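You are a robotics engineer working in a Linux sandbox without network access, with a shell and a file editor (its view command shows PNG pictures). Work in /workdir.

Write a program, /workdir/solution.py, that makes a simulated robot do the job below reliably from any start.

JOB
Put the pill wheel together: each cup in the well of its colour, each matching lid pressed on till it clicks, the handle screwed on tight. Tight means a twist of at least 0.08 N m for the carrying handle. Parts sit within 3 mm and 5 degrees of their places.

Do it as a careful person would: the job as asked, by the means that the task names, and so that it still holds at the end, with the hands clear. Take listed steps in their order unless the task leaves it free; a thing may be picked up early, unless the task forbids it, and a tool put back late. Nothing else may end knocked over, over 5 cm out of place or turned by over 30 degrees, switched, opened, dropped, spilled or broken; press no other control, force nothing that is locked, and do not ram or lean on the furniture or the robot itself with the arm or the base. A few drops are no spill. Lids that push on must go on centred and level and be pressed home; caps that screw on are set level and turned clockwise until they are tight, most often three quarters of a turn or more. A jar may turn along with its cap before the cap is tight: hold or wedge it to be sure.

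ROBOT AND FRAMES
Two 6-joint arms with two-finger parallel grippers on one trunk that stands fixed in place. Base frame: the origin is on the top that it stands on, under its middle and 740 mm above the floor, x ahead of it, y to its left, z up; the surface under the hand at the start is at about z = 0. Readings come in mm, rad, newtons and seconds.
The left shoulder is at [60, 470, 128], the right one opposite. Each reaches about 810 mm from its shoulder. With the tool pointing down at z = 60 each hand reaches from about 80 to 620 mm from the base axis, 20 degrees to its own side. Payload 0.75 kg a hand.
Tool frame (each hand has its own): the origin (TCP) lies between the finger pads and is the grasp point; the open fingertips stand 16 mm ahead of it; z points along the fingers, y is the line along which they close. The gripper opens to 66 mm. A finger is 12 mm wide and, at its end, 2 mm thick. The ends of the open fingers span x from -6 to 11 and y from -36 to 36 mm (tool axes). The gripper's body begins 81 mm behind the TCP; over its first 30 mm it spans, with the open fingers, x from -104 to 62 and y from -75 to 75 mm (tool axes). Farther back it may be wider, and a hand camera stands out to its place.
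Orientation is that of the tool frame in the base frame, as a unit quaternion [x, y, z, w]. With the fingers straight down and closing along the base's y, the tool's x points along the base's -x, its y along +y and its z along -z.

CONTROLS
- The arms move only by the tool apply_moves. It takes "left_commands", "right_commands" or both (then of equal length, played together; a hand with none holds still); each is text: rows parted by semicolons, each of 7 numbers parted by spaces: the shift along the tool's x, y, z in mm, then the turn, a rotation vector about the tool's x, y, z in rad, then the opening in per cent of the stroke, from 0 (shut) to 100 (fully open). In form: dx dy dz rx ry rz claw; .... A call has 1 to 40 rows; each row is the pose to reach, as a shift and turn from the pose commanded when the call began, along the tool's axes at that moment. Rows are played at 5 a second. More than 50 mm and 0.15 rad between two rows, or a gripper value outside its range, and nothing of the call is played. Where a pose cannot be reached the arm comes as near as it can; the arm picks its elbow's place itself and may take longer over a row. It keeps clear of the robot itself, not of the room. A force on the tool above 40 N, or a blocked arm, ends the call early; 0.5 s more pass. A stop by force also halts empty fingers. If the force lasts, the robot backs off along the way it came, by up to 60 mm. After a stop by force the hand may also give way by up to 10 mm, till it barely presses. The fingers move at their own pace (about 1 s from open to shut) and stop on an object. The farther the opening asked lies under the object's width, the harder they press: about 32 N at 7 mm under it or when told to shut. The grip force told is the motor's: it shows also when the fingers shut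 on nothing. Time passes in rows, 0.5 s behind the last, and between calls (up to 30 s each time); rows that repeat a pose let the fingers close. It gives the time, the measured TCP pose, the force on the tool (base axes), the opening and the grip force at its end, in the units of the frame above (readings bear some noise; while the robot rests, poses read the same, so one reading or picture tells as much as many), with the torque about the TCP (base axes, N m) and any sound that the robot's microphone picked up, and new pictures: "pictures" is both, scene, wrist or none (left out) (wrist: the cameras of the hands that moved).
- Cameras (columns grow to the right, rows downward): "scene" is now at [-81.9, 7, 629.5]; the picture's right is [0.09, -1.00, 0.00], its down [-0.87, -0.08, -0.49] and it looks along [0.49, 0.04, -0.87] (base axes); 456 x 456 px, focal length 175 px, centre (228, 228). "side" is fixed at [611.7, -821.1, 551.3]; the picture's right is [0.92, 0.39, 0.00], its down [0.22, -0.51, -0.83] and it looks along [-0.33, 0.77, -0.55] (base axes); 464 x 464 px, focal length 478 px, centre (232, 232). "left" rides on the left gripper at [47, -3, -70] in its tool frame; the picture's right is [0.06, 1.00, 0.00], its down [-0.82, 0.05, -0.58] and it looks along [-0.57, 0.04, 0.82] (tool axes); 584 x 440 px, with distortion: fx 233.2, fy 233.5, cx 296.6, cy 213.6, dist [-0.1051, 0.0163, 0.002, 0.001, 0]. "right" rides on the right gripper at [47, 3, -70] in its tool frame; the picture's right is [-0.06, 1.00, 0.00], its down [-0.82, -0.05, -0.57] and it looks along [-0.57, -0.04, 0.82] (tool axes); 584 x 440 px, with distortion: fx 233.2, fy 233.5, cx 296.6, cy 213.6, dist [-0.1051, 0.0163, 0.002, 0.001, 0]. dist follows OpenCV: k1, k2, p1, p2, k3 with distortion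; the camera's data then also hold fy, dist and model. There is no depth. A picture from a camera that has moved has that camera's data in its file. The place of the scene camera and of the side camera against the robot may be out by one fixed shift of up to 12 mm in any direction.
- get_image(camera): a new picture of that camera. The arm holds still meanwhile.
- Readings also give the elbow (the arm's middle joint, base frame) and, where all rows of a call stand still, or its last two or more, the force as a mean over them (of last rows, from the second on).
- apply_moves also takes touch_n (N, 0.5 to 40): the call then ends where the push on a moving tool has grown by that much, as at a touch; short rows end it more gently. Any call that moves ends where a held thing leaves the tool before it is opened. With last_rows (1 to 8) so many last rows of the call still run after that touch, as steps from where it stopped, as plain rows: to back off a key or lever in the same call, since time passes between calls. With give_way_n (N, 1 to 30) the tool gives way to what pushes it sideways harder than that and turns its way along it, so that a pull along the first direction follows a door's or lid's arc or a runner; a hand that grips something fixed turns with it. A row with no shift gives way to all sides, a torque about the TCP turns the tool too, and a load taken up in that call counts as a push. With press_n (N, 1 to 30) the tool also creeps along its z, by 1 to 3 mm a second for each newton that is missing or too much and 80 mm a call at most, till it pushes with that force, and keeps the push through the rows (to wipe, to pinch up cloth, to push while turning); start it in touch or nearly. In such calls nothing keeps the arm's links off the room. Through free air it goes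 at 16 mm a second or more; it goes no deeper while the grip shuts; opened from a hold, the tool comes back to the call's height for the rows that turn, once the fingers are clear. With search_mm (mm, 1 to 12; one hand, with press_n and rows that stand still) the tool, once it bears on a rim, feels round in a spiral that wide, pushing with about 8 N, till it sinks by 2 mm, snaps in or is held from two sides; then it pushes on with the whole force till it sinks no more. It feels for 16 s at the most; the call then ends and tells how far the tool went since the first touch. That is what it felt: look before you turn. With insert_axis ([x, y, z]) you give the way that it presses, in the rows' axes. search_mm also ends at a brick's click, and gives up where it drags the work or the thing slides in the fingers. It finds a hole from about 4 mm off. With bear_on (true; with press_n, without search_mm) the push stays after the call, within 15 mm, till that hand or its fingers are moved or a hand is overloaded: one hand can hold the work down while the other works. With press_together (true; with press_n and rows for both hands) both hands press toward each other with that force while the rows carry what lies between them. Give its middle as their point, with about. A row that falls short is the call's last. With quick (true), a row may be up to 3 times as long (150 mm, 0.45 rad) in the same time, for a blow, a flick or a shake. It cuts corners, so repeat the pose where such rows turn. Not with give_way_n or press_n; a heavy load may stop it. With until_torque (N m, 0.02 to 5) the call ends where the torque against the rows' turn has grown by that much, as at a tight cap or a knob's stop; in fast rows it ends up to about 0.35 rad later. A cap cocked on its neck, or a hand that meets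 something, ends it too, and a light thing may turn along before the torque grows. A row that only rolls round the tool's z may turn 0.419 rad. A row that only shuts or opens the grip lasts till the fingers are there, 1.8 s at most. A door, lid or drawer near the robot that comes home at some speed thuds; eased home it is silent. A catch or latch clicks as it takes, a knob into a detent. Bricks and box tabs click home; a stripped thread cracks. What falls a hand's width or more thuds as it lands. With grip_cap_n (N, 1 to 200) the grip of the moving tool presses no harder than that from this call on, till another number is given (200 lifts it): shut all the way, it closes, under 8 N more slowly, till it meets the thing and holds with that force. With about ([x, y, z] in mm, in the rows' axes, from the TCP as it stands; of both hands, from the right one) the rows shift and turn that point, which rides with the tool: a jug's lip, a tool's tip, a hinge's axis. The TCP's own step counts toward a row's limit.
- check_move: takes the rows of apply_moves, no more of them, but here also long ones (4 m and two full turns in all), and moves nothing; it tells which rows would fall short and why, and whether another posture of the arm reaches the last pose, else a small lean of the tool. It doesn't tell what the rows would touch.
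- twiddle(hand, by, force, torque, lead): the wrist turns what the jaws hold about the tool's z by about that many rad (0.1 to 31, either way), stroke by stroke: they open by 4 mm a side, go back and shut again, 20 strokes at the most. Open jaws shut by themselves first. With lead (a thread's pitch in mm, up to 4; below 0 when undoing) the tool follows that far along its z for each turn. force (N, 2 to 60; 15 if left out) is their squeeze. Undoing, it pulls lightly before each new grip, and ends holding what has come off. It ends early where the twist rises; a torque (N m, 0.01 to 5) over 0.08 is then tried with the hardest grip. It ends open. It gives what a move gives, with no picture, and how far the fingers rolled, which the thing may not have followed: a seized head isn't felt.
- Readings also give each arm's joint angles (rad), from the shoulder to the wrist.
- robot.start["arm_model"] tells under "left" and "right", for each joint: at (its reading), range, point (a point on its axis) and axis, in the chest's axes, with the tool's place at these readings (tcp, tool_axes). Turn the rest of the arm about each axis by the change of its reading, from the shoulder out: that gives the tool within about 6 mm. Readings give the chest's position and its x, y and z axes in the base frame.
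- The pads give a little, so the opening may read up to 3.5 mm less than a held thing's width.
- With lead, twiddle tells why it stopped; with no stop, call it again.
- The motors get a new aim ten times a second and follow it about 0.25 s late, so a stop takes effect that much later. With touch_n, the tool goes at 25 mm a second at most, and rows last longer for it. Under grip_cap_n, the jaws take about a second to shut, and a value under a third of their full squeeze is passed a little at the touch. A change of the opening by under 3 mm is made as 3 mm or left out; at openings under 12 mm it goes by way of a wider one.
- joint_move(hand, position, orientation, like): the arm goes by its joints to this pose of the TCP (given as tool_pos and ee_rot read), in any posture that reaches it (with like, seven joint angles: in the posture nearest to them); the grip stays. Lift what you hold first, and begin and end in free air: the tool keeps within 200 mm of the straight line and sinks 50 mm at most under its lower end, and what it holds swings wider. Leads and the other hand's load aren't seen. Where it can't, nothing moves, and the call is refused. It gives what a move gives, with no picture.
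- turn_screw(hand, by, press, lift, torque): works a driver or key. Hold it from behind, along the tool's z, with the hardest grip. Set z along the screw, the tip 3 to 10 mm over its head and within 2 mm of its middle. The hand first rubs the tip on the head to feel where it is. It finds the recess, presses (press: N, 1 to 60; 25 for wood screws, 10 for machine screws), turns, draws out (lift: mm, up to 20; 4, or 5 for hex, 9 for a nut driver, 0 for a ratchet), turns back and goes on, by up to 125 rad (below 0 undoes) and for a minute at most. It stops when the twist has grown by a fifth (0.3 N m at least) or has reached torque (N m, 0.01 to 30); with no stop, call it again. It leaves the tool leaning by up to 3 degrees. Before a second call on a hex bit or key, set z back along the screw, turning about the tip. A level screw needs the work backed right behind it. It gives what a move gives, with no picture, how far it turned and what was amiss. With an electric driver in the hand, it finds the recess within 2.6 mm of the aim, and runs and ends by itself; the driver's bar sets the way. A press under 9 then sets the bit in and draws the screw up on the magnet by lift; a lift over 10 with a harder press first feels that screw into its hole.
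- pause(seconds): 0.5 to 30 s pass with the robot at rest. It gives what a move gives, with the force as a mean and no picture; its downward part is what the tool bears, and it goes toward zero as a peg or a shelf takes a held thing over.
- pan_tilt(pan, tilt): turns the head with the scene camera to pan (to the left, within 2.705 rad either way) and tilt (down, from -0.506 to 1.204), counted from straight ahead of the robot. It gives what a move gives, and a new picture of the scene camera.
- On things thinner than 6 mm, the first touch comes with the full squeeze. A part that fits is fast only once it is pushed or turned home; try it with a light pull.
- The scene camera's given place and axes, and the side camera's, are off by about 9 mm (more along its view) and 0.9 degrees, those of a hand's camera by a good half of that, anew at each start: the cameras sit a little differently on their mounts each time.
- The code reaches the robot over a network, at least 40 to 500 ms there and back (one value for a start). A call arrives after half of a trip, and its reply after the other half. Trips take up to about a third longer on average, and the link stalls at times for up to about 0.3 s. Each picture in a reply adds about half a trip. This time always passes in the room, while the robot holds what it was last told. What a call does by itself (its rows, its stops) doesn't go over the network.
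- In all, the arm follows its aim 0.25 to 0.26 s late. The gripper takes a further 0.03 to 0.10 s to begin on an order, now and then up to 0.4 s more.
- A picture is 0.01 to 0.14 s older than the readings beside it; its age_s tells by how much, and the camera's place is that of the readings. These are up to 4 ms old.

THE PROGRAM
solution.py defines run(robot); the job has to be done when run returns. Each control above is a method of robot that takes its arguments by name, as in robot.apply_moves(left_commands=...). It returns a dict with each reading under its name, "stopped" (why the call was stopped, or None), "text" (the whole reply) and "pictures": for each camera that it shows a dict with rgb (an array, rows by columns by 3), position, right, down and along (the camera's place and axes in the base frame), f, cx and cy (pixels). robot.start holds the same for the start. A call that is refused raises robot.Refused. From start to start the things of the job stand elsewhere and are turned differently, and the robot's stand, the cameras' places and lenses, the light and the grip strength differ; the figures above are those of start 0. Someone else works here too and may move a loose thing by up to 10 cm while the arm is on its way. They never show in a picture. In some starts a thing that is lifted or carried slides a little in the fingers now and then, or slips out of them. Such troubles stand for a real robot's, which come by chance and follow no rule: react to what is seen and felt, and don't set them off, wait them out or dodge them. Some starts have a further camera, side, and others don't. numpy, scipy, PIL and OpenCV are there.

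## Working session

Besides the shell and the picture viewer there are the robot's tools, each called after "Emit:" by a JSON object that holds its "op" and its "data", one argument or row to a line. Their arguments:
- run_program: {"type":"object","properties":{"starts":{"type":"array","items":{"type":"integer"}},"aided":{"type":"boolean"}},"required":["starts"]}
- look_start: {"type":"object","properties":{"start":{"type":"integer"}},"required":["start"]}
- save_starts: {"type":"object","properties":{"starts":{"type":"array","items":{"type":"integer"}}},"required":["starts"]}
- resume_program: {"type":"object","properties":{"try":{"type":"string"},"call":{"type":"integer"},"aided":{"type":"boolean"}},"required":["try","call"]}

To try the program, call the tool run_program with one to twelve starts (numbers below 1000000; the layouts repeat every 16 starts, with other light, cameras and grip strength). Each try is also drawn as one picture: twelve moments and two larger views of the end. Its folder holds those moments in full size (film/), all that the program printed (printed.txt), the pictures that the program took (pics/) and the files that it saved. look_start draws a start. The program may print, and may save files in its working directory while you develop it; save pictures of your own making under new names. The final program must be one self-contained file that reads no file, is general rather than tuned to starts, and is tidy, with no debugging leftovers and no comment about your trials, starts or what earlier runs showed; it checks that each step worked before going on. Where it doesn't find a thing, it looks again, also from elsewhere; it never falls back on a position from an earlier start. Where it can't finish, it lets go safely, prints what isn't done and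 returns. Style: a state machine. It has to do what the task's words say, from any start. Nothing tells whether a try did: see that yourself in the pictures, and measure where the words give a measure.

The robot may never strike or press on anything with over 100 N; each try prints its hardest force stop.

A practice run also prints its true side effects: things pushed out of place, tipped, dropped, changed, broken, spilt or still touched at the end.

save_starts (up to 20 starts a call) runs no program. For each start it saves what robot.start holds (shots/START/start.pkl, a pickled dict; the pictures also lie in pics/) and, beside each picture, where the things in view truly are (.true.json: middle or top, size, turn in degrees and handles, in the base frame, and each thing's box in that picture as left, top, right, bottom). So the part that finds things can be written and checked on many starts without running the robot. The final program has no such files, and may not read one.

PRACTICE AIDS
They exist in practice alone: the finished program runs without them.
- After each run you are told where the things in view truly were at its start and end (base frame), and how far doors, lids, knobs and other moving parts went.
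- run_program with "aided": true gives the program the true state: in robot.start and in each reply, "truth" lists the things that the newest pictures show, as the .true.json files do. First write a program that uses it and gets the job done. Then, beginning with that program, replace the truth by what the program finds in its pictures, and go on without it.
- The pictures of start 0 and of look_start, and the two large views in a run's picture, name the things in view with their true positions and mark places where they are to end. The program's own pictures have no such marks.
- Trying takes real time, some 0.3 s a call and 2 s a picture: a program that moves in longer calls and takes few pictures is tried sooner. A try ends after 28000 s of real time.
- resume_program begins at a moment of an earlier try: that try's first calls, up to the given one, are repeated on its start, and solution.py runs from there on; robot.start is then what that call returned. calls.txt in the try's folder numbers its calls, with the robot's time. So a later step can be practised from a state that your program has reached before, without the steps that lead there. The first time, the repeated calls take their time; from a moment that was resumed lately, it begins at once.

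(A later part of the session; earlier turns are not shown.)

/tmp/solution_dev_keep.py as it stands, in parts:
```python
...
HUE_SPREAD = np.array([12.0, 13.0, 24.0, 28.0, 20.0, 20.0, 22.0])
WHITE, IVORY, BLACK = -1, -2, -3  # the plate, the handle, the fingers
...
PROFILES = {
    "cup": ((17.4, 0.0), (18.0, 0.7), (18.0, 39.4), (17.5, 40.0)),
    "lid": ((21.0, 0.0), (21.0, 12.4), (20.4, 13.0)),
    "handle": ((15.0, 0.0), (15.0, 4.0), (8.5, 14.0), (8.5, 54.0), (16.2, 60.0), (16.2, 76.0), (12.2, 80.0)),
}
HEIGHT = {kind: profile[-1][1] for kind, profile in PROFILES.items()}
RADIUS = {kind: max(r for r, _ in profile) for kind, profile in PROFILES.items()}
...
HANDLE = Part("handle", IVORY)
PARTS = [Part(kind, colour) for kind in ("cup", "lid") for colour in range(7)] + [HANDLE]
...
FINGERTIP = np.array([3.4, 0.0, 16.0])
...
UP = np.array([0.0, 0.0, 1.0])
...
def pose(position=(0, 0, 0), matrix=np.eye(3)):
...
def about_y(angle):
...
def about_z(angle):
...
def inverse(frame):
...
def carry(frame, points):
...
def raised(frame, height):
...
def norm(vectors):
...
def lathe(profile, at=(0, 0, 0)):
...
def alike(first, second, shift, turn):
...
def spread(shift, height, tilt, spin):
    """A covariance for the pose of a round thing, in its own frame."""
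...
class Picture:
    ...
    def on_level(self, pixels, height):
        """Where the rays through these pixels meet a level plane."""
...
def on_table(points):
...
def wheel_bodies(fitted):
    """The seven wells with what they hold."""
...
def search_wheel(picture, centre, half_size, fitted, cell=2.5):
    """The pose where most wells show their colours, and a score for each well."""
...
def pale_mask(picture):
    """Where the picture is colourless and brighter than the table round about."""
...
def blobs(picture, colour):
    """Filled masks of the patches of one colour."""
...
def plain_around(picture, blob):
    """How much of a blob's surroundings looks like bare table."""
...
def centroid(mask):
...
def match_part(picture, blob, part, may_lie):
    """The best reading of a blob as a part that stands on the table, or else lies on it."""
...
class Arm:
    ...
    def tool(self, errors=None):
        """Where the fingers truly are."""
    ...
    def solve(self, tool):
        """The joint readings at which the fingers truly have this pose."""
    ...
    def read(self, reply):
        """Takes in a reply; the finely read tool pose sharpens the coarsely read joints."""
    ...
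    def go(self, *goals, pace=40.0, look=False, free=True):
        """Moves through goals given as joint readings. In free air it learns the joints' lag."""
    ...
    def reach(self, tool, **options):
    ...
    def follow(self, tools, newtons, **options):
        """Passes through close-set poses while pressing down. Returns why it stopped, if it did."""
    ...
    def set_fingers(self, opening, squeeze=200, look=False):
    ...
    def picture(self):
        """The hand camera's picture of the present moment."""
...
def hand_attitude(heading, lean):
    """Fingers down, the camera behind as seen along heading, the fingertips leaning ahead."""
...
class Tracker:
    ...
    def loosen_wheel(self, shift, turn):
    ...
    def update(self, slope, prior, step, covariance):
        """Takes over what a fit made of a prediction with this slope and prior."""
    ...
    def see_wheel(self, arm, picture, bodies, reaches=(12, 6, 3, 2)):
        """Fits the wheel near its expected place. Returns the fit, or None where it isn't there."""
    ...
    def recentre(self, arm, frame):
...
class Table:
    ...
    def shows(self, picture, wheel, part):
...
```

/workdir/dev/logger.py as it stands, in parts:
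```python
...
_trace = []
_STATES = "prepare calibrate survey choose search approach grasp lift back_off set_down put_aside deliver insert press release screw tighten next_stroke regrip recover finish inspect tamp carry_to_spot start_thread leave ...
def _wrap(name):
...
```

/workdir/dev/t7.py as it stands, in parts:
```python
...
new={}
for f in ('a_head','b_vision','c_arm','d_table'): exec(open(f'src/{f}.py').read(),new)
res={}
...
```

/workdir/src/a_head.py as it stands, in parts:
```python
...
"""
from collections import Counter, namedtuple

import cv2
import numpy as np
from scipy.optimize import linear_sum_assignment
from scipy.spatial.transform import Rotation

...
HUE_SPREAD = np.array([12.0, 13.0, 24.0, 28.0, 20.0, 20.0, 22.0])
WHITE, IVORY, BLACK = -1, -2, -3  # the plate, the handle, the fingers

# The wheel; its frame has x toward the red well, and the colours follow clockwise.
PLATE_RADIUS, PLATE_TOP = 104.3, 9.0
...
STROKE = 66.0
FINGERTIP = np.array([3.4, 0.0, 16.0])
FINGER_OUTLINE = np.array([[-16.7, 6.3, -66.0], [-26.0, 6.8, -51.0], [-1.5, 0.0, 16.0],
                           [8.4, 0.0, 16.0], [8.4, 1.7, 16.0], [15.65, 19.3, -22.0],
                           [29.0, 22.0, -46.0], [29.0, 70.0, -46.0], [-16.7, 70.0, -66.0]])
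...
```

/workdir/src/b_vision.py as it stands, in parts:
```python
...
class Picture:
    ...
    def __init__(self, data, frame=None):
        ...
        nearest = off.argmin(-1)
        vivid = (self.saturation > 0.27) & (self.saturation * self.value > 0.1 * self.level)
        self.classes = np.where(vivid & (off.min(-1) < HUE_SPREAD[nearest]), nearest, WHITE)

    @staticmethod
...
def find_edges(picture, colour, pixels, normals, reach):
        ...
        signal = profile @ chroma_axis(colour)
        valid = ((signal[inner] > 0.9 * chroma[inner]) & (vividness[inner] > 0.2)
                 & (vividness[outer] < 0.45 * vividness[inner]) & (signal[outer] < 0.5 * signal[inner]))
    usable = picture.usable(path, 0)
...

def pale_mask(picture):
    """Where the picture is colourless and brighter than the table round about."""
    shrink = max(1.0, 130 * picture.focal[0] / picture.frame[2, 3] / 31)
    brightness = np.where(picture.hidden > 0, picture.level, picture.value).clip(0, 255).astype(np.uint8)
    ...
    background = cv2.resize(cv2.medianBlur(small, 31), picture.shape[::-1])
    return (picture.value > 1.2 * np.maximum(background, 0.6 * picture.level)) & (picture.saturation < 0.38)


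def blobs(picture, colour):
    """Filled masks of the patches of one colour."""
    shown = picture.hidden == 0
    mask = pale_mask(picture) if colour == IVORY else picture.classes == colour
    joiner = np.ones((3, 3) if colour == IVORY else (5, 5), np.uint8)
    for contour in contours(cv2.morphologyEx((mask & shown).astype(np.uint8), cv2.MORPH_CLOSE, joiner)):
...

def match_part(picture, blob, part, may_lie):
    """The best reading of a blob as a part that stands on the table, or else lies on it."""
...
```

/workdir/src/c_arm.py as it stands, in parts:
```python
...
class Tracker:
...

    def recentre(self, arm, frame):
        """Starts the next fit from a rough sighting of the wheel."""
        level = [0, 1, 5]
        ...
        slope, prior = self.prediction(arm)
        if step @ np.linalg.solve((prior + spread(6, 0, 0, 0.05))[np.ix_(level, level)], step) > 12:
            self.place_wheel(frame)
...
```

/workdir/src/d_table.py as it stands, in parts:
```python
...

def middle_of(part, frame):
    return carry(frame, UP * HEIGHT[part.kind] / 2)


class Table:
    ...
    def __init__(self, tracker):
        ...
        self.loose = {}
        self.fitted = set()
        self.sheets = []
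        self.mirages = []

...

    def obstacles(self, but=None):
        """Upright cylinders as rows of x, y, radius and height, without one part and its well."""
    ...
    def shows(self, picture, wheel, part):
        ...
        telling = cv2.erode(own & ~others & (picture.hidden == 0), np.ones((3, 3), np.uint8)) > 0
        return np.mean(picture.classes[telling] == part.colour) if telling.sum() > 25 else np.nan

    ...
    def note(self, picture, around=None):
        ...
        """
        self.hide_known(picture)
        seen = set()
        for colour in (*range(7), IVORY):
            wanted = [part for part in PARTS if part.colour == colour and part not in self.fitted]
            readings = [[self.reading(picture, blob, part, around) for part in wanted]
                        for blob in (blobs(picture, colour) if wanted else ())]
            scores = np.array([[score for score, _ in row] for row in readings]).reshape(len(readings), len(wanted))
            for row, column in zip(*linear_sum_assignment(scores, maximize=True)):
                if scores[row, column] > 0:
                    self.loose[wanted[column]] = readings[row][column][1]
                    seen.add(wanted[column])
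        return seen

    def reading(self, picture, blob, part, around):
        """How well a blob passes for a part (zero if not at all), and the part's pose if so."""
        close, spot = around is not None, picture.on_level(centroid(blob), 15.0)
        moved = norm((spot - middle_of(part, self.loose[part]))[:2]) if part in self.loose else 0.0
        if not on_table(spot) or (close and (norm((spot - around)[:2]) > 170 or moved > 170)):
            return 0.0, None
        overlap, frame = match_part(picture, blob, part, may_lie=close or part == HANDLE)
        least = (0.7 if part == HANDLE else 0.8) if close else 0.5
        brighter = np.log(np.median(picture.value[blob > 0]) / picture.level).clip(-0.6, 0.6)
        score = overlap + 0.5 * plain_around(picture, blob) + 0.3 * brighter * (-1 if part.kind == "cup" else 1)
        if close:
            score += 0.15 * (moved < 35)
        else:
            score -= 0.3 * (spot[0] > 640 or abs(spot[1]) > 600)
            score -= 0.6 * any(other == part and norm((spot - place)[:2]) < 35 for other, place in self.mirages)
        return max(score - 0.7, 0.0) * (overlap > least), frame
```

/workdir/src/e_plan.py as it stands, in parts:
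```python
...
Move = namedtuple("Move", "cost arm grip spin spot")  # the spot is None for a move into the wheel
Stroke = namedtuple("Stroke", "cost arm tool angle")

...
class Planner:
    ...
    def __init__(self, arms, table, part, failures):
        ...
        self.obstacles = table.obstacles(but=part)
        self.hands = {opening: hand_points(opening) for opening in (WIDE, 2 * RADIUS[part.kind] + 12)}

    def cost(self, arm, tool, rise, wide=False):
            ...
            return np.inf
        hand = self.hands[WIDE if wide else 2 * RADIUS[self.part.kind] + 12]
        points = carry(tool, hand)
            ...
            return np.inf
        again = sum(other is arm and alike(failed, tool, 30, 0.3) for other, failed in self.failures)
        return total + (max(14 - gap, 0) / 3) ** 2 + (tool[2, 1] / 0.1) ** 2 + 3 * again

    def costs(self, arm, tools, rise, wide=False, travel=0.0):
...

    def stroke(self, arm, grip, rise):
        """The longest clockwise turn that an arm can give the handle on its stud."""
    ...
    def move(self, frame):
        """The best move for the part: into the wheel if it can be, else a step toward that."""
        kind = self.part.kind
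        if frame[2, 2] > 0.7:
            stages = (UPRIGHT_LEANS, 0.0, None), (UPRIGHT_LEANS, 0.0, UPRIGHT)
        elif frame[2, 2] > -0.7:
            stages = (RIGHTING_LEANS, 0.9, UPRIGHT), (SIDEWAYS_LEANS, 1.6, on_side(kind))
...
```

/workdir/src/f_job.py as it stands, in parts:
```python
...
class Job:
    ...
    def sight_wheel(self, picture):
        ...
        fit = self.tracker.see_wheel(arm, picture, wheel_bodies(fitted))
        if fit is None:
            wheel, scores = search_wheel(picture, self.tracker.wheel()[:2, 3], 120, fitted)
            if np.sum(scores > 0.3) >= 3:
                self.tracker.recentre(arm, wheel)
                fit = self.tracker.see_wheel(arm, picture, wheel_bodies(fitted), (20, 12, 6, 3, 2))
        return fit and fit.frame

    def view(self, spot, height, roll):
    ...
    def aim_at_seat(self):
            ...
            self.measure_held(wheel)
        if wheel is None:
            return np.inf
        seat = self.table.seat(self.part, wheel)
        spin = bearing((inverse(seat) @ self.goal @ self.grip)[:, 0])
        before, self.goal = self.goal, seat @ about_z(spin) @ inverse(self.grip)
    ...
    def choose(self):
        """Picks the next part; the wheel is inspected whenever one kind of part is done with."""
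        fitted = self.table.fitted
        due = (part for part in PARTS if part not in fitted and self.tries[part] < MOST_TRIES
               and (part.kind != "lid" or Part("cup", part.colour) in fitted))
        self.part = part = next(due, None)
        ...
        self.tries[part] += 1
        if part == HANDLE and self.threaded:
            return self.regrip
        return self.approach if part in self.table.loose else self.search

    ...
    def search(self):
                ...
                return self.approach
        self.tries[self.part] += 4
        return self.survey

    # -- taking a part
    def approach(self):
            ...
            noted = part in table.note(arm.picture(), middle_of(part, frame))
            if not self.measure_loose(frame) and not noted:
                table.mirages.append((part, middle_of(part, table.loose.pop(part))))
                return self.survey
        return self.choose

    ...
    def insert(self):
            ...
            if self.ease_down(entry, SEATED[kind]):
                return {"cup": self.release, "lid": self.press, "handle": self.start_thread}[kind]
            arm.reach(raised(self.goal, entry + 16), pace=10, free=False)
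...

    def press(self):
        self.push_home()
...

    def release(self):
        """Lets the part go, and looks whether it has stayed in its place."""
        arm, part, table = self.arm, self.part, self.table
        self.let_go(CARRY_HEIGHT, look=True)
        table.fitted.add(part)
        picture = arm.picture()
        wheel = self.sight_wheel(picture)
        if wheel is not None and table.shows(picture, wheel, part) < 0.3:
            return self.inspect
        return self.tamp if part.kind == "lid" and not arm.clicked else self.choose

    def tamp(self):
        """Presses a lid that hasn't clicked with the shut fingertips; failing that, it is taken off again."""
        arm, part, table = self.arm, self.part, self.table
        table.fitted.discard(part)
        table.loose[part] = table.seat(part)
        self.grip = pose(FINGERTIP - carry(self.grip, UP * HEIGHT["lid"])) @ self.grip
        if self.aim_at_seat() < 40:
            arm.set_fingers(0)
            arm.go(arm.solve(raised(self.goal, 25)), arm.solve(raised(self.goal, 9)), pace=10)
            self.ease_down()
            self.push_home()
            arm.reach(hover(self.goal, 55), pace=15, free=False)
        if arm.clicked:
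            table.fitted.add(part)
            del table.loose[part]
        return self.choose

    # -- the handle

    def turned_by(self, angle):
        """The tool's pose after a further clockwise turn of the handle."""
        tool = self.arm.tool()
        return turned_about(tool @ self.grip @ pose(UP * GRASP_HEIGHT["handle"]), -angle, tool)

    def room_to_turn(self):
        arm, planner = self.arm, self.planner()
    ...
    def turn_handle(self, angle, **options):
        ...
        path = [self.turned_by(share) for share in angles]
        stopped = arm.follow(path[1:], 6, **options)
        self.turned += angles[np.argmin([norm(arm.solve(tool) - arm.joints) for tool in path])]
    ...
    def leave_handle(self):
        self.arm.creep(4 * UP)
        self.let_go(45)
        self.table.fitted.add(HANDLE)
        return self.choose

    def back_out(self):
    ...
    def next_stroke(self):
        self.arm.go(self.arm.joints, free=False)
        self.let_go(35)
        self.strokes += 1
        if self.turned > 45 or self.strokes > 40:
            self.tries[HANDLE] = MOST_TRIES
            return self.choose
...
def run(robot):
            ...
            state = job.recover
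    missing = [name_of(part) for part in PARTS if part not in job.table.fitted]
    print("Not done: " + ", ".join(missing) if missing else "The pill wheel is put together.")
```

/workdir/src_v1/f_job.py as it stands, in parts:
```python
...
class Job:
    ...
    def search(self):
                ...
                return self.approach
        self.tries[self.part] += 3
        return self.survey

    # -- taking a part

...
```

```bash
cd /workdir && rm -rf src_v2 && cp -r src src_v2 && python3 - <<'EOF'
import re
def sub(f,a,b,n=1):
    p=f'src/{f}.py'; s=open(p).read(); assert s.count(a)>=1,(f,a); assert n!=1 or s.count(a)==1,(f,a,s.count(a)); open(p,'w').write(s.replace(a,b))
# vision
sub('a_head','from collections import Counter, namedtuple\n','from collections import Counter, namedtuple\nfrom itertools import product\n')
sub('a_head','from scipy.optimize import linear_sum_assignment\n','')
sub('a_head',"WHITE, IVORY, BLACK = -1, -2, -3  # the plate, the handle, the fingers\n","WHITE, IVORY, BLACK = -1, -2, -3  # the plate, the handle, the fingers\nVIVID, FAINT = 0.27, 0.13  # least saturations; glare leaves only a faint colour\n")
sub('b_vision',"""        vivid = (self.saturation > 0.27) & (self.saturation * self.value > 0.1 * self.level)
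        self.classes = np.where(vivid & (off.min(-1) < HUE_SPREAD[nearest]), nearest, WHITE)
""","""        tinted = (off.min(-1) < HUE_SPREAD[nearest]) & (self.saturation * self.value > 0.1 * self.level)
        self.faint_classes = np.where(tinted & (self.saturation > FAINT), nearest, WHITE)
        self.classes = np.where(self.saturation > VIVID, self.faint_classes, WHITE)
""")
sub('b_vision',"(vividness[inner] > 0.2)\n                 & (vividness[outer] < 0.45","(vividness[inner] > 0.11)\n                 & (vividness[outer] < 0.45")
sub('b_vision','''def pale_mask(picture):
    """Where the picture is colourless and brighter than the table round about."""
''','''def pale_mask(picture, contrast):
    """Where the picture is colourless and brighter than the table round about."""
''')
sub('b_vision',"(picture.value > 1.2 * np.maximum(background","(picture.value > contrast * np.maximum(background")
sub('b_vision','''def blobs(picture, colour):
    """Filled masks of the patches of one colour."""
    shown = picture.hidden == 0
    mask = pale_mask(picture) if colour == IVORY else picture.classes == colour
''','''def blobs(picture, colour, faint):
    """Filled masks of the patches of one colour."""
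    shown = picture.hidden == 0
    classes = picture.faint_classes if faint else picture.classes
    mask = pale_mask(picture, 1.08 if faint else 1.2) if colour == IVORY else classes == colour
''')
# table
sub('d_table',"np.mean(picture.classes[telling] == part.colour)","np.mean(picture.faint_classes[telling] == part.colour)")
s=open('src/d_table.py').read(); i=s.index("        self.hide_known(picture)\n        seen = set()")
s=s[:i]+'''        self.hide_known(picture)
        seen = {}
        for colour in {part.colour for part in PARTS if part not in self.fitted}:
            wanted = [part for part in PARTS if part.colour == colour and part not in self.fitted]
            found = [(blob, faint) for faint in (False, True) for blob in blobs(picture, colour, faint)]
            options = [[None, *filter(None, (self.reading(picture, *patch, part, around) for patch in found))]
                       for part in wanted]
            choices = ([reading for reading in choice if reading] for choice in product(*options))
            best = max(filter(apart, choices), key=lambda choice: sum(reading.score for reading in choice))
            seen.update((reading.part, reading.frame) for reading in best)
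        self.loose.update(seen)
        return set(seen)

    def reading(self, picture, blob, faint, part, around):
        """How well a blob passes for a part, and the part's pose; None if it doesn't."""
        close, spot = around is not None, picture.on_level(centroid(blob), 15.0)
        moved = norm((spot - middle_of(part, self.loose[part]))[:2]) if part in self.loose else 0.0
        if not on_table(spot) or (close and (norm((spot - around)[:2]) > 170 or moved > 170)):
            return None
        overlap, frame = match_part(picture, blob, part, may_lie=close or part == HANDLE)
        least = (0.7 if part == HANDLE else 0.8) if close else 0.5
        brighter = np.log(np.median(picture.value[blob > 0]) / picture.level).clip(-0.6, 0.6)
        score = overlap - 0.7 - 0.15 * faint + 0.5 * plain_around(picture, blob)
        score += 0.3 * brighter * (-1 if part.kind == "cup" else 1)
        if close:
            score += 0.15 * (moved < 35)
        else:
            score -= 0.3 * (spot[0] > 640 or abs(spot[1]) > 600)
            visits = sum(other == part and norm((spot - place)[:2]) < 35 for other, place in self.mirages)
            score *= max(1 - 0.5 * visits, 0)
        return Reading(score, part, frame) if score > 0 and overlap > least else None
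'''
s=s.replace('''def middle_of(part, frame):
    return carry(frame, UP * HEIGHT[part.kind] / 2)
''','''Reading = namedtuple("Reading", "score part frame")


def middle_of(part, frame):
    return carry(frame, UP * HEIGHT[part.kind] / 2)


def apart(readings):
    """Whether the readings of a cup and a lid can both be true."""
    middles = [middle_of(reading.part, reading.frame) for reading in readings]
    return len(middles) < 2 or norm((middles[0] - middles[1])[:2]) > 28
''')
open('src/d_table.py','w').write(s)
EOF
time python3 dev/t9.py
```

```text
112 L141 w0.41 sh32 -purple_cup
123 L113 w0.65 sh5 -blue_lid
128 L121 w0.50 sh6 -red_lid
7 L123 w0.73 sh29 -handle
15 L155 w0.51 sh21 -purple_cup
bad 5
real	2m35.131s
user	2m30.850s
sys	0m2.371s
```

```bash
cd /workdir && python3 - <<'EOF'
import re
def sub(f,a,b,n=1):
    p=f'src/{f}.py'; s=open(p).read(); assert s.count(a)>=1,(f,a); assert n!=1 or s.count(a)==1,(f,a,s.count(a)); open(p,'w').write(s.replace(a,b))
# planner
sub('e_plan',"""        again = sum(other is arm and alike(failed, tool, 30, 0.3) for other, failed in self.failures)
        return total + (max(14 - gap, 0) / 3) ** 2 + (tool[2, 1] / 0.1) ** 2 + 3 * again
""","""        from_base = norm((carry(tool, GRIPPER_MIDDLE) - arm.shoulder[:3, 3])[:2])
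        total += (max(14 - gap, 0) / 3) ** 2 + (max(200 - from_base, 0) / 6) ** 2 + (tool[2, 1] / 0.1) ** 2
        return total + 10 * sum(other is arm and alike(failed, tool, 30, 0.3) for other, failed in self.failures)
""")
sub('a_head',"FINGERTIP = np.array([3.4, 0.0, 16.0])\n","FINGERTIP = np.array([3.4, 0.0, 16.0])\nGRIPPER_MIDDLE = np.array([-20.0, 0.0, -70.0])\n")
sub('e_plan',"""        kind = self.part.kind
        if frame[2, 2] > 0.7:
""","""        kind = self.part.kind
        frame = raised(frame, max(-carry(frame, lathe(PROFILES[kind]))[:, 2].min(), 0))
        if frame[2, 2] > 0.7:
""")
# job
sub('f_job',"""        if fit is None:
            wheel, scores = search_wheel(picture, self.tracker.wheel()[:2, 3], 120, fitted)
            if np.sum(scores > 0.3) >= 3:
                self.tracker.recentre(arm, wheel)
                fit = self.tracker.see_wheel(arm, picture, wheel_bodies(fitted), (20, 12, 6, 3, 2))
        return fit and fit.frame
""","""        for afresh in (False, True):
            if fit is None:
                wheel, scores = search_wheel(picture, self.tracker.wheel()[:2, 3], 120, fitted)
                if np.sum(scores > 0.3) < 3:
                    break
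                self.tracker.recentre(arm, wheel, afresh)
                fit = self.tracker.see_wheel(arm, picture, wheel_bodies(fitted), (20, 12, 6, 3, 2))
        return fit and fit.frame
""")
sub('c_arm',"""    def recentre(self, arm, frame):
""","""    def recentre(self, arm, frame, afresh):
""")
sub('c_arm',"        if step @ np.linalg.solve((prior + spread(6, 0, 0, 0.05))","        if afresh or step @ np.linalg.solve((prior + spread(6, 0, 0, 0.05))")
sub('f_job',"""        self.tries[self.part] += 4
        return self.survey
""","""        self.tries[self.part] += 3
        self.table.mirages.clear()
        return self.survey
""")
sub('f_job',"""            if not self.measure_loose(frame) and not noted:
                table.mirages.append((part, middle_of(part, table.loose.pop(part))))
                return self.survey
""","""            guesses = [frame, end_over_end(part.kind, frame)] if part == HANDLE and frame[2, 2] < 0.7 else [frame]
            if not self.measure_loose(*guesses) and not noted:
                table.mirages.append((part, middle_of(part, table.loose.pop(part))))
                return self.failed(self.survey)
""")
sub('b_vision','''def match_part(picture''','''def end_over_end(kind, frame):
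    return frame @ pose(UP * HEIGHT[kind]) @ about_y(np.pi)


def match_part(picture''')
sub('f_job',"""        if wheel is None:
            return np.inf
        seat = self.table.seat(self.part, wheel)
""","""        return np.inf if wheel is None else self.aim_at(wheel)

    def aim_at(self, wheel):
        seat = self.table.seat(self.part, wheel)
""")
sub('f_job','''{"cup": self.release, "lid": self.press, "handle": self.start_thread}[kind]''','''self.start_thread if self.part == HANDLE else self.release''')
s=open('src/f_job.py').read(); i=s.index("    def press(self):"); j=s.index("    # -- the handle")
s=s[:i]+'''    def release(self):
        """Lets the part go, and looks whether it has stayed in its place."""
        arm, part, table = self.arm, self.part, self.table
        self.let_go(CARRY_HEIGHT, look=True)
        table.fitted.add(part)
        self.tracker.loosen_wheel(0.7, 0.007)
        picture = arm.picture()
        wheel = self.sight_wheel(picture)
        if wheel is not None and table.shows(picture, wheel, part) < 0.3:
            return self.inspect
        if part.kind == "cup" or arm.clicked:
            return self.choose
        self.grip = pose(FINGERTIP - carry(self.grip, UP * HEIGHT["lid"])) @ self.grip
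        self.aim_at(wheel)
        return self.press

    def press(self):
        """Presses the lid home with the shut fingertips. Until it has clicked it counts as loose."""
        arm, part, table = self.arm, self.part, self.table
        table.fitted.discard(part)
        table.loose[part] = table.seat(part)
        arm.set_fingers(0)
        arm.go(arm.solve(raised(self.goal, 25)), arm.solve(raised(self.goal, 9)), pace=10)
        self.ease_down()
        self.push_home()
        if arm.clicked:
            table.fitted.add(part)
            del table.loose[part]
        arm.reach(hover(self.goal, 55), pace=15, free=False)
        return self.choose

'''+s[j:]
open('src/f_job.py','w').write(s)
sub('f_job',"""        tool = self.arm.tool()
        return turned_about(tool @ self.grip""","""        tool = self.arm.tool()
        if tool[2, 2] < -0.998:  # the wrist's roll alone does it, which keeps the push steady
            return tool @ about_z(angle)
        return turned_about(tool @ self.grip""")
sub('f_job',"arm.follow(path[1:], 6, **options)","arm.follow(path[1:], 8, **options)")
sub('f_job',"""        self.let_go(45)
        self.table.fitted.add(HANDLE)
""","""        self.let_go(45)
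        self.tracker.loosen_wheel(5, 0.15)
        self.table.fitted.add(HANDLE)
""")
sub('f_job',"""        self.let_go(35)
        self.strokes += 1
""","""        self.let_go(35)
        self.tracker.loosen_wheel(5, 0.15)
        self.strokes += 1
""")
EOF
sed -i 's/ tamp carry/ carry/' dev/logger.py; dev/build.sh; cat dev/t7.py | head -40
```

```text
1796 solution.py
"""t7.py RUN: `shows` on logged pictures, for parts that are there and parts that aren't"""
import sys
sys.argv+=['99999','99999']
__name__='x'
exec(open('dev/diag.py').read())
new={}
for f in ('a_head','b_vision','c_arm','d_table'): exec(open(f'src/{f}.py').read(),new)
res={}
_s=Job.sight_wheel
def sw(self,arm,p):
    w=_s(self,arm,p)
    if w is not None and not self.held:
        T=new['Table'](self.tracker); F={new['Part'](*x) for x in self.table.fitted}
        for c in range(7):
            cup,lid=new['Part']('cup',c),new['Part']('lid',c)
            for part,there in ([(cup,False)] if cup not in F else [(cup,True),(lid,False)] if lid not in F else [(lid,True)]):
                T.fitted=F|{part}
                res.setdefault((part.kind,there),[]).append((T.shows(p,w,part),R.i,c))
    return w
Job.sight_wheel=sw
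try: run(R)
except BaseException as e: print(repr(e))
for k,v in sorted(res.items()):
    a=np.array([x[0] for x in v]); ok=a[~np.isnan(a)]
    worst=sorted([x for x in v if x[0]==x[0]],reverse=not k[1])[:4]
    print(run_,k,len(a),'nan',np.isnan(a).sum(),'median %.2f'%np.median(ok),'worst',['%.2f@%d/%d'%x for x in worst])
```

```bash
cd /workdir && python3 - <<'EOF'
import re
def sub(f,a,b,n=1):
    p=f'src/{f}.py'; s=open(p).read(); assert s.count(a)>=1,(f,a); assert n!=1 or s.count(a)==1,(f,a,s.count(a)); open(p,'w').write(s.replace(a,b))
sub('f_job',"""        return np.inf if wheel is None else self.aim_at(wheel)

    def aim_at(self, wheel):
        seat = self.table.seat(self.part, wheel)
""","""        if wheel is None:
            return np.inf
        seat = self.table.seat(self.part, wheel)
""")
s=open('src/f_job.py').read(); i=s.index("    def release(self):"); j=s.index("    # -- the handle")
s=s[:i]+'''    def release(self):
        """Lets the part go, and looks whether it has stayed in its place."""
        arm, part, table = self.arm, self.part, self.table
        self.let_go(CARRY_HEIGHT, look=True)
        table.fitted.add(part)
        if part.kind == "lid" and not arm.clicked:
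            table.unpressed.add(part)
        self.tracker.loosen_wheel(0.7, 0.007)
        picture = arm.picture()
        wheel = self.sight_wheel(picture)
        return self.inspect if wheel is None or table.shows(picture, wheel, part) < 0.3 else self.choose

    def press(self):
        """Presses a lid home with the shut fingertips, until it clicks."""
        cost, arm, self.grip, self.goal = self.planner().best_press()
        if cost == np.inf:
            return self.survey
        self.take_arm(arm)
        arm.set_fingers(0)
        self.travel(arm, arm.solve(hover(self.goal, 30)), look=True)
        shift = self.aim_at_seat()
        if shift > 15:
            return self.survey if shift == np.inf else self.choose
        arm.clicked = False
        arm.go(arm.solve(raised(self.goal, 20)), arm.solve(raised(self.goal, 8)), pace=10)
        self.ease_down()
        self.push_home()
        if arm.clicked:
            self.table.unpressed.remove(self.part)
        arm.reach(hover(self.goal, 55), pace=15, free=False)
        return self.choose if arm.clicked else self.failed(self.inspect)

'''+s[j:]
open('src/f_job.py','w').write(s)
sub('f_job',"""        fitted = self.table.fitted
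        due = (part for part in PARTS if part not in fitted and self.tries[part] < MOST_TRIES
""","""        fitted = self.table.fitted
        due = (part for part in self.table.undone() if self.tries[part] < MOST_TRIES
""")
sub('f_job',"""        if part == HANDLE and self.threaded:
            return self.regrip
""","""        if part in fitted:
            return self.press
        if part == HANDLE and self.threaded:
            return self.regrip
""")
sub('f_job',"[name_of(part) for part in PARTS if part not in job.table.fitted]","[name_of(part) for part in job.table.undone()]")
sub('d_table',"""        self.fitted = set()
""","""        self.fitted = set()
        self.unpressed = set()
""")
sub('d_table',"""    def obstacles(self""","""    def undone(self):
        return [part for part in PARTS if part not in self.fitted - self.unpressed]

    def obstacles(self""")
sub('e_plan',"""        self.hands = {opening: hand_points(opening) for opening in (WIDE, 2 * RADIUS[part.kind] + 12)}
""","""        self.wide_hand = hand_points(WIDE)
        self.hand = hand_points(0 if part in table.fitted else 2 * RADIUS[part.kind] + 12)
""")
sub('e_plan',"self.hands[WIDE if wide else 2 * RADIUS[self.part.kind] + 12]","self.wide_hand if wide else self.hand")
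sub('e_plan','''    def stroke(self, arm, grip, rise):''','''    def best_press(self):
        """The best way to set the shut fingertips on the middle of a lid in the wheel."""
        presses = []
        for arm, lean in product(self.arms, UPRIGHT_LEANS):
            grip = inverse(pose(UP * HEIGHT["lid"]) @ hand_attitude(0, lean) @ pose(-FINGERTIP))
            cost, tool = self.placing(arm, grip, None, travel=2.0)
            presses.append(Press(cost + (lean / 0.35) ** 2, arm, grip, tool))
        return min(presses, key=lambda press: press.cost)

    def stroke(self, arm, grip, rise):''')
sub('e_plan','Stroke = namedtuple','Press = namedtuple("Press", "cost arm grip tool")\nStroke = namedtuple')
EOF
dev/build.sh; grep -n "def grip_of" -A6 src/e_plan.py
```

```text
1813 solution.py
33:def grip_of(kind, lean):
34-    """A part's pose in the tool frame, where the fingers lean by this much against its axis."""
35-    on_roll_axis = kind == "handle" and lean == 0
36-    pad = (FINGERTIP - 4 * UP) * [not on_roll_axis, 1, 1]
37-    return inverse(pose(UP * GRASP_HEIGHT[kind]) @ hand_attitude(0, lean) @ pose(-pad))
38-
39-
```

Emit:
{"op": "run_program", "data": {
  "starts": [39,47,48,44],
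  "aided": true
}}

```text
start 39: the program ran to its end; ended at 1180 s after 504 calls; force stops 0; side effects: none; picture: runs/023_start39/film.png
truly, at the start (base frame, mm): pill wheel middle [238.0, 64.0, 11.0], turned -101.0 degrees; pill cup middle [73.0, 275.0, 20.0], turned 169.0 degrees; pill cup middle [318.0, 243.0, 20.0], turned 134.0 degrees; pill cup middle [327.0, 350.0, 20.0], turned 128.0 degrees; pill cup middle [195.0, 231.0, 20.0], turned 27.0 degrees; pill cup middle [458.0, 107.0, 20.0], turned 1.0 degrees; pill cup middle [486.0, 255.0, 20.0], turned -115.0 degrees; pill cup middle [316.0, 418.0, 20.0], turned -1.0 degrees; pill cup lid middle [579.0, -304.0, 7.0], turned 159.0 degrees; pill cup lid middle [398.0, -307.0, 7.0], turned -3.0 degrees; pill cup lid middle [428.0, -3.0, 7.0], turned 139.0 degrees; pill cup lid middle [192.0, -129.0, 7.0], turned 57.0 degrees; pill cup lid middle [274.0, -114.0, 7.0], turned -119.0 degrees; pill cup lid middle [422.0, -139.0, 7.0], turned 109.0 degrees; pill cup lid middle [83.0, -261.0, 7.0], turned -89.0 degrees; carrying handle middle [487.0, -247.0, 16.0], turned -131.0 degrees
truly, at the end (base frame, mm): pill wheel middle [239.0, 66.0, 11.0], turned -102.0 degrees; pill cup middle [174.0, 79.0, 29.0], turned 174.0 degrees; pill cup middle [210.0, 125.0, 29.0], turned 76.0 degrees; pill cup middle [266.0, 126.0, 29.0], turned 133.0 degrees; pill cup middle [303.0, 81.0, 29.0], turned 33.0 degrees; pill cup middle [291.0, 26.0, 29.0], turned -39.0 degrees; pill cup middle [240.0, 0.0, 29.0], turned -129.0 degrees; pill cup middle [187.0, 24.0, 29.0], turned -74.0 degrees; pill cup lid middle [174.0, 79.0, 47.0], turned -137.0 degrees; pill cup lid middle [210.0, 125.0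, 47.0], turned -165.0 degrees; pill cup lid middle [266.0, 126.0, 47.0], turned 157.0 degrees; pill cup lid middle [303.0, 81.0, 47.0], turned 73.0 degrees; pill cup lid middle [291.0, 26.0, 47.0], turned -114.0 degrees; pill cup lid middle [240.0, 0.0, 47.0], turned 82.0 degrees; pill cup lid middle [187.0, 24.0, 47.0], turned -11.0 degrees; carrying handle middle [239.0, 66.0, 49.0], turned 171.0 degrees
The pill wheel is put together.
calls 505 cpu 44 {'prepare': 1, 'calibrate': 1, 'survey': 1, 'approach': 17, 'grasp': 17, 'lift': 17, 'deliver': 15, 'insert': 15, 'release': 14, 'inspect': 3, 'press': 7, 'carry_to_spot': 2, 'set_down': 2, 'start_thread': 1, 'screw': 4, 'next_stroke': 3, 'regrip': 3, 'tighten': 1, 'leave_handle': 1, 'finish': 1}

start 47: the program ran to its end; ended at 1561 s after 717 calls; force stops 0; side effects: none; picture: runs/023_start47/film.png
truly, at the start (base frame, mm): pill wheel middle [270.0, 0.0, 11.0], turned -90.0 degrees; pill cup middle [102.0, 70.0, 20.0], turned -21.0 degrees; pill cup middle [430.0, 188.0, 20.0], turned -71.0 degrees; pill cup middle [113.0, 343.0, 20.0], turned -119.0 degrees; pill cup middle [193.0, 372.0, 20.0], turned -132.0 degrees; pill cup middle [231.0, 164.0, 20.0], turned -92.0 degrees; pill cup middle [421.0, 32.0, 20.0], turned -58.0 degrees; pill cup middle [363.0, 337.0, 20.0], turned -167.0 degrees; pill cup lid middle [358.0, -444.0, 7.0], turned 54.0 degrees; pill cup lid middle [59.0, -134.0, 7.0], turned 56.0 degrees; pill cup lid middle [241.0, -263.0, 7.0], turned -117.0 degrees; pill cup lid middle [318.0, -335.0, 7.0], turned 5.0 degrees; pill cup lid middle [98.0, -208.0, 7.0], turned -66.0 degrees; pill cup lid middle [366.0, -211.0, 7.0], turned -20.0 degrees; pill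 cup lid middle [435.0, -111.0, 7.0], turned 54.0 degrees; carrying handle middle [213.0, -440.0, 16.0], turned 29.0 degrees
truly, at the end (base frame, mm): pill wheel middle [270.0, -1.0, 11.0], turned -91.0 degrees; pill cup middle [204.0, 0.0, 29.0], turned -7.0 degrees; pill cup middle [230.0, 51.0, 29.0], turned -143.0 degrees; pill cup middle [285.0, 63.0, 29.0], turned 78.0 degrees; pill cup middle [329.0, 26.0, 29.0], turned -89.0 degrees; pill cup middle [330.0, -30.0, 29.0], turned 54.0 degrees; pill cup middle [284.0, -66.0, 29.0], turned -93.0 degrees; pill cup middle [229.0, -52.0, 29.0], turned -175.0 degrees; pill cup lid middle [204.0, 0.0, 47.0], turned 129.0 degrees; pill cup lid middle [230.0, 51.0, 47.0], turned 11.0 degrees; pill cup lid middle [284.0, 63.0, 47.0], turned 33.0 degrees; pill cup lid middle [329.0, 26.0, 47.0], turned -99.0 degrees; pill cup lid middle [330.0, -30.0, 47.0], turned 5.0 degrees; pill cup lid middle [284.0, -66.0, 47.0], turned -34.0 degrees; pill cup lid middle [229.0, -52.0, 47.0], turned 8.0 degrees; carrying handle middle [213.0, -440.0, 16.0], turned 29.0 degrees
Interrupted in deliver: stopped in row 8 (left hand): the held thing left the tool; the commanded pose is now the measured one
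Interrupted in deliver: stopped in row 6 (left hand): the held thing left the tool; the commanded pose is now the measured one
Interrupted in grasp: out of reach
Interrupted in grasp: out of reach
Interrupted in grasp: out of reach
Interrupted in grasp: out of reach
Interrupted in grasp: out of reach
Interrupted in grasp: out of reach
Interrupted in grasp: out of reach
Interrupted in grasp: out of reach
Interrupted in grasp: out of reach
Interrupted in grasp: out of reach
Not done: yellow lid, handle
calls 718 cpu 84 {'prepare': 1, 'calibrate': 1, 'survey': 13, 'approach': 28, 'grasp': 28, 'lift': 18, 'deliver': 16, 'insert': 14, 'release': 14, 'recover': 12, 'back_off': 12, 'carry_to_spot': 2, 'set_down': 2, 'inspect': 12, 'press': 15, 'finish': 1}

start 48: the program ran to its end; ended at 949 s after 476 calls; force stops 0; side effects: none; picture: runs/023_start48/film.png
truly, at the start (base frame, mm): pill wheel middle [326.0, -21.0, 11.0], turned 100.0 degrees; pill cup middle [188.0, 184.0, 20.0], turned -118.0 degrees; pill cup middle [309.0, 187.0, 20.0], turned -37.0 degrees; pill cup middle [361.0, 253.0, 20.0], turned 29.0 degrees; pill cup middle [239.0, 414.0, 20.0], turned 25.0 degrees; pill cup middle [303.0, 379.0, 20.0], turned 116.0 degrees; pill cup middle [188.0, 265.0, 20.0], turned -61.0 degrees; pill cup middle [516.0, 275.0, 20.0], turned -74.0 degrees; pill cup lid middle [579.0, -352.0, 7.0], turned 150.0 degrees; pill cup lid middle [144.0, -125.0, 7.0], turned -174.0 degrees; pill cup lid middle [127.0, -333.0, 7.0], turned -3.0 degrees; pill cup lid middle [187.0, -256.0, 7.0], turned -150.0 degrees; pill cup lid middle [555.0, -250.0, 7.0], turned 178.0 degrees; pill cup lid middle [487.0, -164.0, 7.0], turned -168.0 degrees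; pill cup lid middle [119.0, -194.0, 7.0], turned -10.0 degrees; carrying handle middle [366.0, -295.0, 16.0], turned -96.0 degrees
truly, at the end (base frame, mm): pill wheel middle [324.0, -23.0, 11.0], turned 100.0 degrees; pill cup middle [389.0, -12.0, 29.0], turned 119.0 degrees; pill cup middle [373.0, -66.0, 29.0], turned 76.0 degrees; pill cup middle [320.0, -88.0, 29.0], turned -128.0 degrees; pill cup middle [269.0, -61.0, 29.0], turned -11.0 degrees; pill cup middle [260.0, -4.0, 29.0], turned 65.0 degrees; pill cup middle [298.0, 38.0, 29.0], turned -112.0 degrees; pill cup middle [355.0, 35.0, 29.0], turned -21.0 degrees; pill cup lid middle [389.0, -12.0, 47.0], turned -172.0 degrees; pill cup lid middle [373.0, -66.0, 47.0], turned 136.0 degrees; pill cup lid middle [320.0, -88.0, 47.0], turned -51.0 degrees; pill cup lid middle [269.0, -61.0, 47.0], turned -79.0 degrees; pill cup lid middle [260.0, -4.0, 47.0], turned -143.0 degrees; pill cup lid middle [298.0, 38.0, 47.0], turned -174.0 degrees; pill cup lid middle [355.0, 35.0, 47.0], turned 62.0 degrees; carrying handle middle [324.0, -23.0, 49.0], turned 49.0 degrees
The pill wheel is put together.
calls 477 cpu 41 {'prepare': 1, 'calibrate': 1, 'survey': 1, 'approach': 16, 'grasp': 16, 'lift': 16, 'deliver': 15, 'insert': 15, 'release': 14, 'inspect': 3, 'press': 7, 'carry_to_spot': 1, 'set_down': 1, 'start_thread': 1, 'screw': 4, 'next_stroke': 3, 'regrip': 3, 'tighten': 1, 'leave_handle': 1, 'finish': 1}

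start 44: the program ran to its end; ended at 1001 s after 483 calls; force stops 0; side effects: none; picture: runs/023_start44/film.png
truly, at the start (base frame, mm): pill wheel middle [310.0, 7.0, 11.0], turned -92.0 degrees; pill cup middle [464.0, -136.0, 20.0], turned -111.0 degrees; pill cup middle [308.0, 443.0, 20.0], turned 24.0 degrees; pill cup middle [176.0, 323.0, 20.0], turned -174.0 degrees; pill cup middle [360.0, 218.0, 20.0], turned -70.0 degrees; pill cup middle [487.0, 256.0, 20.0], turned 91.0 degrees; pill cup middle [44.0, 166.0, 20.0], turned 88.0 degrees; pill cup middle [423.0, 160.0, 20.0], turned 164.0 degrees; pill cup lid middle [39.0, -244.0, 7.0], turned -85.0 degrees; pill cup lid middle [130.0, -255.0, 7.0], turned -90.0 degrees; pill cup lid middle [488.0, 51.0, 7.0], turned -34.0 degrees; pill cup lid middle [419.0, -401.0, 7.0], turned -154.0 degrees; pill cup lid middle [258.0, -262.0, 7.0], turned -105.0 degrees; pill cup lid middle [383.0, -315.0, 7.0], turned -113.0 degrees; pill cup lid middle [206.0, -159.0, 7.0], turned -169.0 degrees; carrying handle middle [353.0, -176.0, 16.0], turned 114.0 degrees
truly, at the end (base frame, mm): pill wheel middle [309.0, 8.0, 11.0], turned -92.0 degrees; pill cup middle [244.0, 10.0, 29.0], turned -89.0 degrees; pill cup middle [270.0, 61.0, 29.0], turned -70.0 degrees; pill cup middle [326.0, 72.0, 29.0], turned -131.0 degrees; pill cup middle [370.0, 34.0, 29.0], turned -88.0 degrees; pill cup middle [367.0, -23.0, 29.0], turned 42.0 degrees; pill cup middle [321.0, -57.0, 29.0], turned -68.0 degrees; pill cup middle [266.0, -43.0, 29.0], turned -92.0 degrees; pill cup lid middle [244.0, 10.0, 47.0], turned -99.0 degrees; pill cup lid middle [270.0, 61.0, 47.0], turned 54.0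 degrees; pill cup lid middle [326.0, 72.0, 47.0], turned -2.0 degrees; pill cup lid middle [370.0, 34.0, 47.0], turned 130.0 degrees; pill cup lid middle [367.0, -23.0, 47.0], turned -89.0 degrees; pill cup lid middle [321.0, -57.0, 47.0], turned -112.0 degrees; pill cup lid middle [266.0, -43.0, 47.0], turned 113.0 degrees; carrying handle middle [309.0, 8.0, 49.0], turned 59.0 degrees
The pill wheel is put together.
calls 484 cpu 41 {'prepare': 1, 'calibrate': 1, 'survey': 1, 'approach': 16, 'grasp': 16, 'lift': 16, 'deliver': 15, 'insert': 15, 'release': 14, 'inspect': 3, 'press': 7, 'carry_to_spot': 1, 'set_down': 1, 'start_thread': 1, 'screw': 4, 'next_stroke': 3, 'regrip': 3, 'tighten': 1, 'leave_handle': 1, 'finish': 1}
```

```bash
cd /workdir && awk '{printf "%s %s %s %s%s | ", $1,$2,$3,substr($4,1,3),substr($5,1,1) substr($6,1,1)} END{print ""}' runs/023_start47/trace.txt | fold -w 220
```

```text
1 t0 prepare NonN | 3 t4 calibrate NonN | 13 t55 survey Nonr | 14 t57 approach redcr | 15 t65 grasp redcl | 19 t74 lift redcl | 20 t76 deliver redcl | 21 t79 insert redcl | 32 t94 release redcl | 34 t99 approach oracl | 
35 t103 grasp oracl | 39 t112 lift oracl | 40 t115 deliver oracl | 41 t119 insert oracl | 52 t135 release oracl | 54 t140 approach yelcl | 55 t144 grasp yelcl | 59 t153 lift yelcl | 60 t156 deliver yelcl | 61 t159 recove
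r yelcl | 61 t159 back_off yelcl | 63 t164 survey yelcl | 66 t170 approach yelcl | 68 t183 grasp yelcl | 72 t192 lift yelcl | 73 t195 carry_to_spot yelcl | 74 t203 set_down yelcl | 81 t217 approach yelcl | 82 t221 grasp 
yelcl | 86 t230 lift yelcl | 87 t233 deliver yelcl | 88 t236 insert yelcl | 99 t252 release yelcl | 101 t257 approach grecl | 102 t262 grasp grecl | 106 t271 lift grecl | 107 t274 deliver grecl | 108 t279 insert grecl | 
118 t293 release grecl | 120 t297 approach teacl | 121 t300 grasp teacl | 125 t310 lift teacl | 126 t312 deliver teacl | 127 t315 recover teacl | 127 t315 back_off teacl | 129 t319 survey teacl | 132 t327 approach teacl 
| 134 t342 grasp teacl | 138 t351 lift teacl | 139 t354 carry_to_spot teacl | 140 t361 set_down teacl | 148 t378 approach teacl | 149 t383 grasp teacl | 153 t392 lift teacl | 154 t395 deliver teacl | 155 t400 insert teac
l | 168 t420 release teacl | 170 t425 approach blucl | 171 t427 grasp blucl | 175 t436 lift blucl | 176 t439 deliver blucl | 177 t442 insert blucl | 188 t458 release blucl | 190 t463 approach purcl | 191 t468 grasp purcl
 | 195 t477 lift purcl | 196 t480 deliver purcl | 197 t485 insert purcl | 209 t502 release purcl | 211 t507 inspect redll | 213 t514 approach redll | 215 t523 grasp redlr | 220 t532 lift redlr | 221 t535 deliver redlr | 
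222 t540 insert redlr | 231 t553 release redlr | 233 t557 press redlr | 251 t590 approach oralr | 252 t595 grasp oralr | 256 t603 lift oralr | 257 t606 deliver oralr | 258 t611 insert oralr | 267 t624 release oralr | 269
 t628 press oralr | 285 t658 approach yellr | 286 t662 grasp yellr | 290 t670 lift yellr | 291 t672 deliver yellr | 292 t680 insert yellr | 301 t692 release yellr | 303 t697 press yellr | 325 t735 inspect yellr | 329 t75
4 press yelll | 347 t780 inspect yelll | 349 t789 press yelll | 369 t823 inspect yelll | 371 t833 press yelll | 392 t870 inspect yelll | 394 t879 press yelll | 413 t907 inspect yelll | 415 t915 press yelll | 436 t954 ins
pect yelll | 438 t961 press yelll | 458 t997 inspect yelll | 460 t1006 press yelll | 479 t1036 inspect yelll | 481 t1042 press yelll | 501 t1079 inspect yelll | 503 t1089 approach grell | 505 t1098 grasp grelr | 509 t110
6 lift grelr | 510 t1109 deliver grelr | 511 t1115 insert grelr | 519 t1128 release grelr | 521 t1133 press grelr | 534 t1161 approach tealr | 535 t1165 grasp tealr | 539 t1173 lift tealr | 540 t1176 deliver tealr | 541 
t1180 insert tealr | 551 t1194 release tealr | 553 t1198 press tealr | 563 t1216 approach blulr | 564 t1219 grasp blulr | 568 t1228 lift blulr | 569 t1230 deliver blulr | 570 t1233 insert blulr | 579 t1245 release blulr 
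| 581 t1250 press blulr | 597 t1280 approach purlr | 598 t1283 grasp purlr | 602 t1291 lift purlr | 603 t1294 deliver purlr | 604 t1297 insert purlr | 614 t1313 release purlr | 616 t1318 press purlr | 633 t1350 inspect h
anr | 636 t1364 approach hanl | 638 t1374 grasp hanr | 640 t1378 recover hanr | 640 t1378 back_off hanr | 642 t1382 survey hanr | 645 t1387 approach hanr | 646 t1392 grasp hanr | 647 t1394 recover hanr | 647 t1394 back_o
ff hanr | 649 t1398 survey hanr | 652 t1403 approach hanr | 653 t1408 grasp hanr | 654 t1410 recover hanr | 654 t1410 back_off hanr | 656 t1414 survey hanr | 659 t1419 approach hanr | 660 t1424 grasp hanr | 662 t1428 rec
over hanr | 662 t1428 back_off hanr | 664 t1432 survey hanr | 667 t1437 approach hanr | 668 t1442 grasp hanr | 670 t1446 recover hanr | 670 t1446 back_off hanr | 672 t1450 survey hanr | 675 t1455 approach hanr | 676 t146
0 grasp hanr | 678 t1464 recover hanr | 678 t1464 back_off hanr | 680 t1467 survey hanr | 683 t1473 approach hanr | 684 t1478 grasp hanr | 686 t1481 recover hanr | 686 t1481 back_off hanr | 688 t1485 survey hanr | 691 t1
490 approach hanr | 692 t1495 grasp hanr | 694 t1499 recover hanr | 694 t1499 back_off hanr | 696 t1503 survey hanr | 699 t1508 approach hanr | 700 t1513 grasp hanr | 702 t1517 recover hanr | 702 t1517 back_off hanr | 70
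4 t1521 survey hanr | 707 t1526 approach hanr | 708 t1531 grasp hanr | 710 t1535 recover hanr | 710 t1535 back_off hanr | 712 t1539 survey hanr | 715 t1544 inspect Nonr | 717 t1555 finish Nonl | 
```

```bash
cd /workdir && cat dev/diag.py
```

```text
"""diag.py RUN first last : replay and print what the program believed against the truth"""
import sys; sys.path.insert(0,'dev')
from replay import *
run_=sys.argv[1]; first=int(sys.argv[2]); last=int(sys.argv[3])
src=open(f'runs/{run_}/solution.py').read().split('# ---- development only')[0]
exec(src)
np.set_printoptions(precision=1,suppress=True,linewidth=200,floatmode='fixed')
R=Replay(run_,last); J=[None]
def out(s):
    if R.i>=first: sys.stderr.write(s+'\n')
_i=Job.__init__
def init(self,r): J[0]=self; _i(self,r)
Job.__init__=init
NAME={'cup':'pill cup','lid':'pill cup lid','handle':'carrying handle'}
def truth(reply,part,near):
    ts=[t for t in reply.get('truth') or [] if t['name']==(NAME[part.kind] if part else 'pill wheel')]
    return min(ts,key=lambda t:norm(np.array(t['centre'])-near)) if ts else None
_p=Arm.play
def play(self,commands,*a,**k):
    r=_p(self,commands,*a,**k); j=J[0]
    s='%3d %s n%2d tool %s F %s op %.1f'%(R.i,self.name[0],len(commands),self.tool()[:3,3],self.force,self.opening)
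    if j.held and j.goal is not None:
        f=self.tool()@j.grip
        s+=' off %s tilt %s'%(j.off_goal(),np.degrees(f[:2,2]))
        t=truth(self.reply,j.part,middle_of(j.part,f)); w=truth(self.reply,None,np.zeros(3))
        if t and w:
            W=pose([*w['centre'][:2],0])@about_z(np.radians(w['yaw']-90))
            s+=' TRUE mid-seat %s est-true %s'%(np.array(t['centre'])-carry(W,seat_of(j.part)+UP*HEIGHT[j.part.kind]/2),middle_of(j.part,f)-t['centre'])+' tt %s W %s %s'%(t['tilt'],w['centre'][:2],w['yaw'])
    if self.reply.get('heard'): s+=' heard %s'%self.reply['heard']
    out(s+' '+(r or '')); return r
Arm.play=play
_f=fit_outline
def fit_outline(picture,guess,prior,bodies,reaches,ground=None):
    f=_f(picture,guess,prior,bodies,reaches,ground); st=step_of(inverse(guess)@f.frame)
    out('       fit %s r%d sup %.2f n %d step %s %s'%('wheel' if len(bodies)>1 else 'part',reaches[0],f.support,f.count,st[:3],np.degrees(st[3:])))
    return f
for n in "prepare calibrate survey search approach grasp lift back_off set_down put_aside deliver insert press release screw tighten next_stroke regrip recover finish inspect tamp carry_to_spot start_thread leave_handle back_out fish".split():
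    if hasattr(Job,n):
        def mk(n,o):
            def st(self): out('== %s %s'%(n,self.part and name_of(self.part))); return o(self)
            st.__name__=n; return st
        setattr(Job,n,mk(n,getattr(Job,n)))
if __name__=='__main__':
    try: run(R)
    except BaseException as e: print(repr(e))
```

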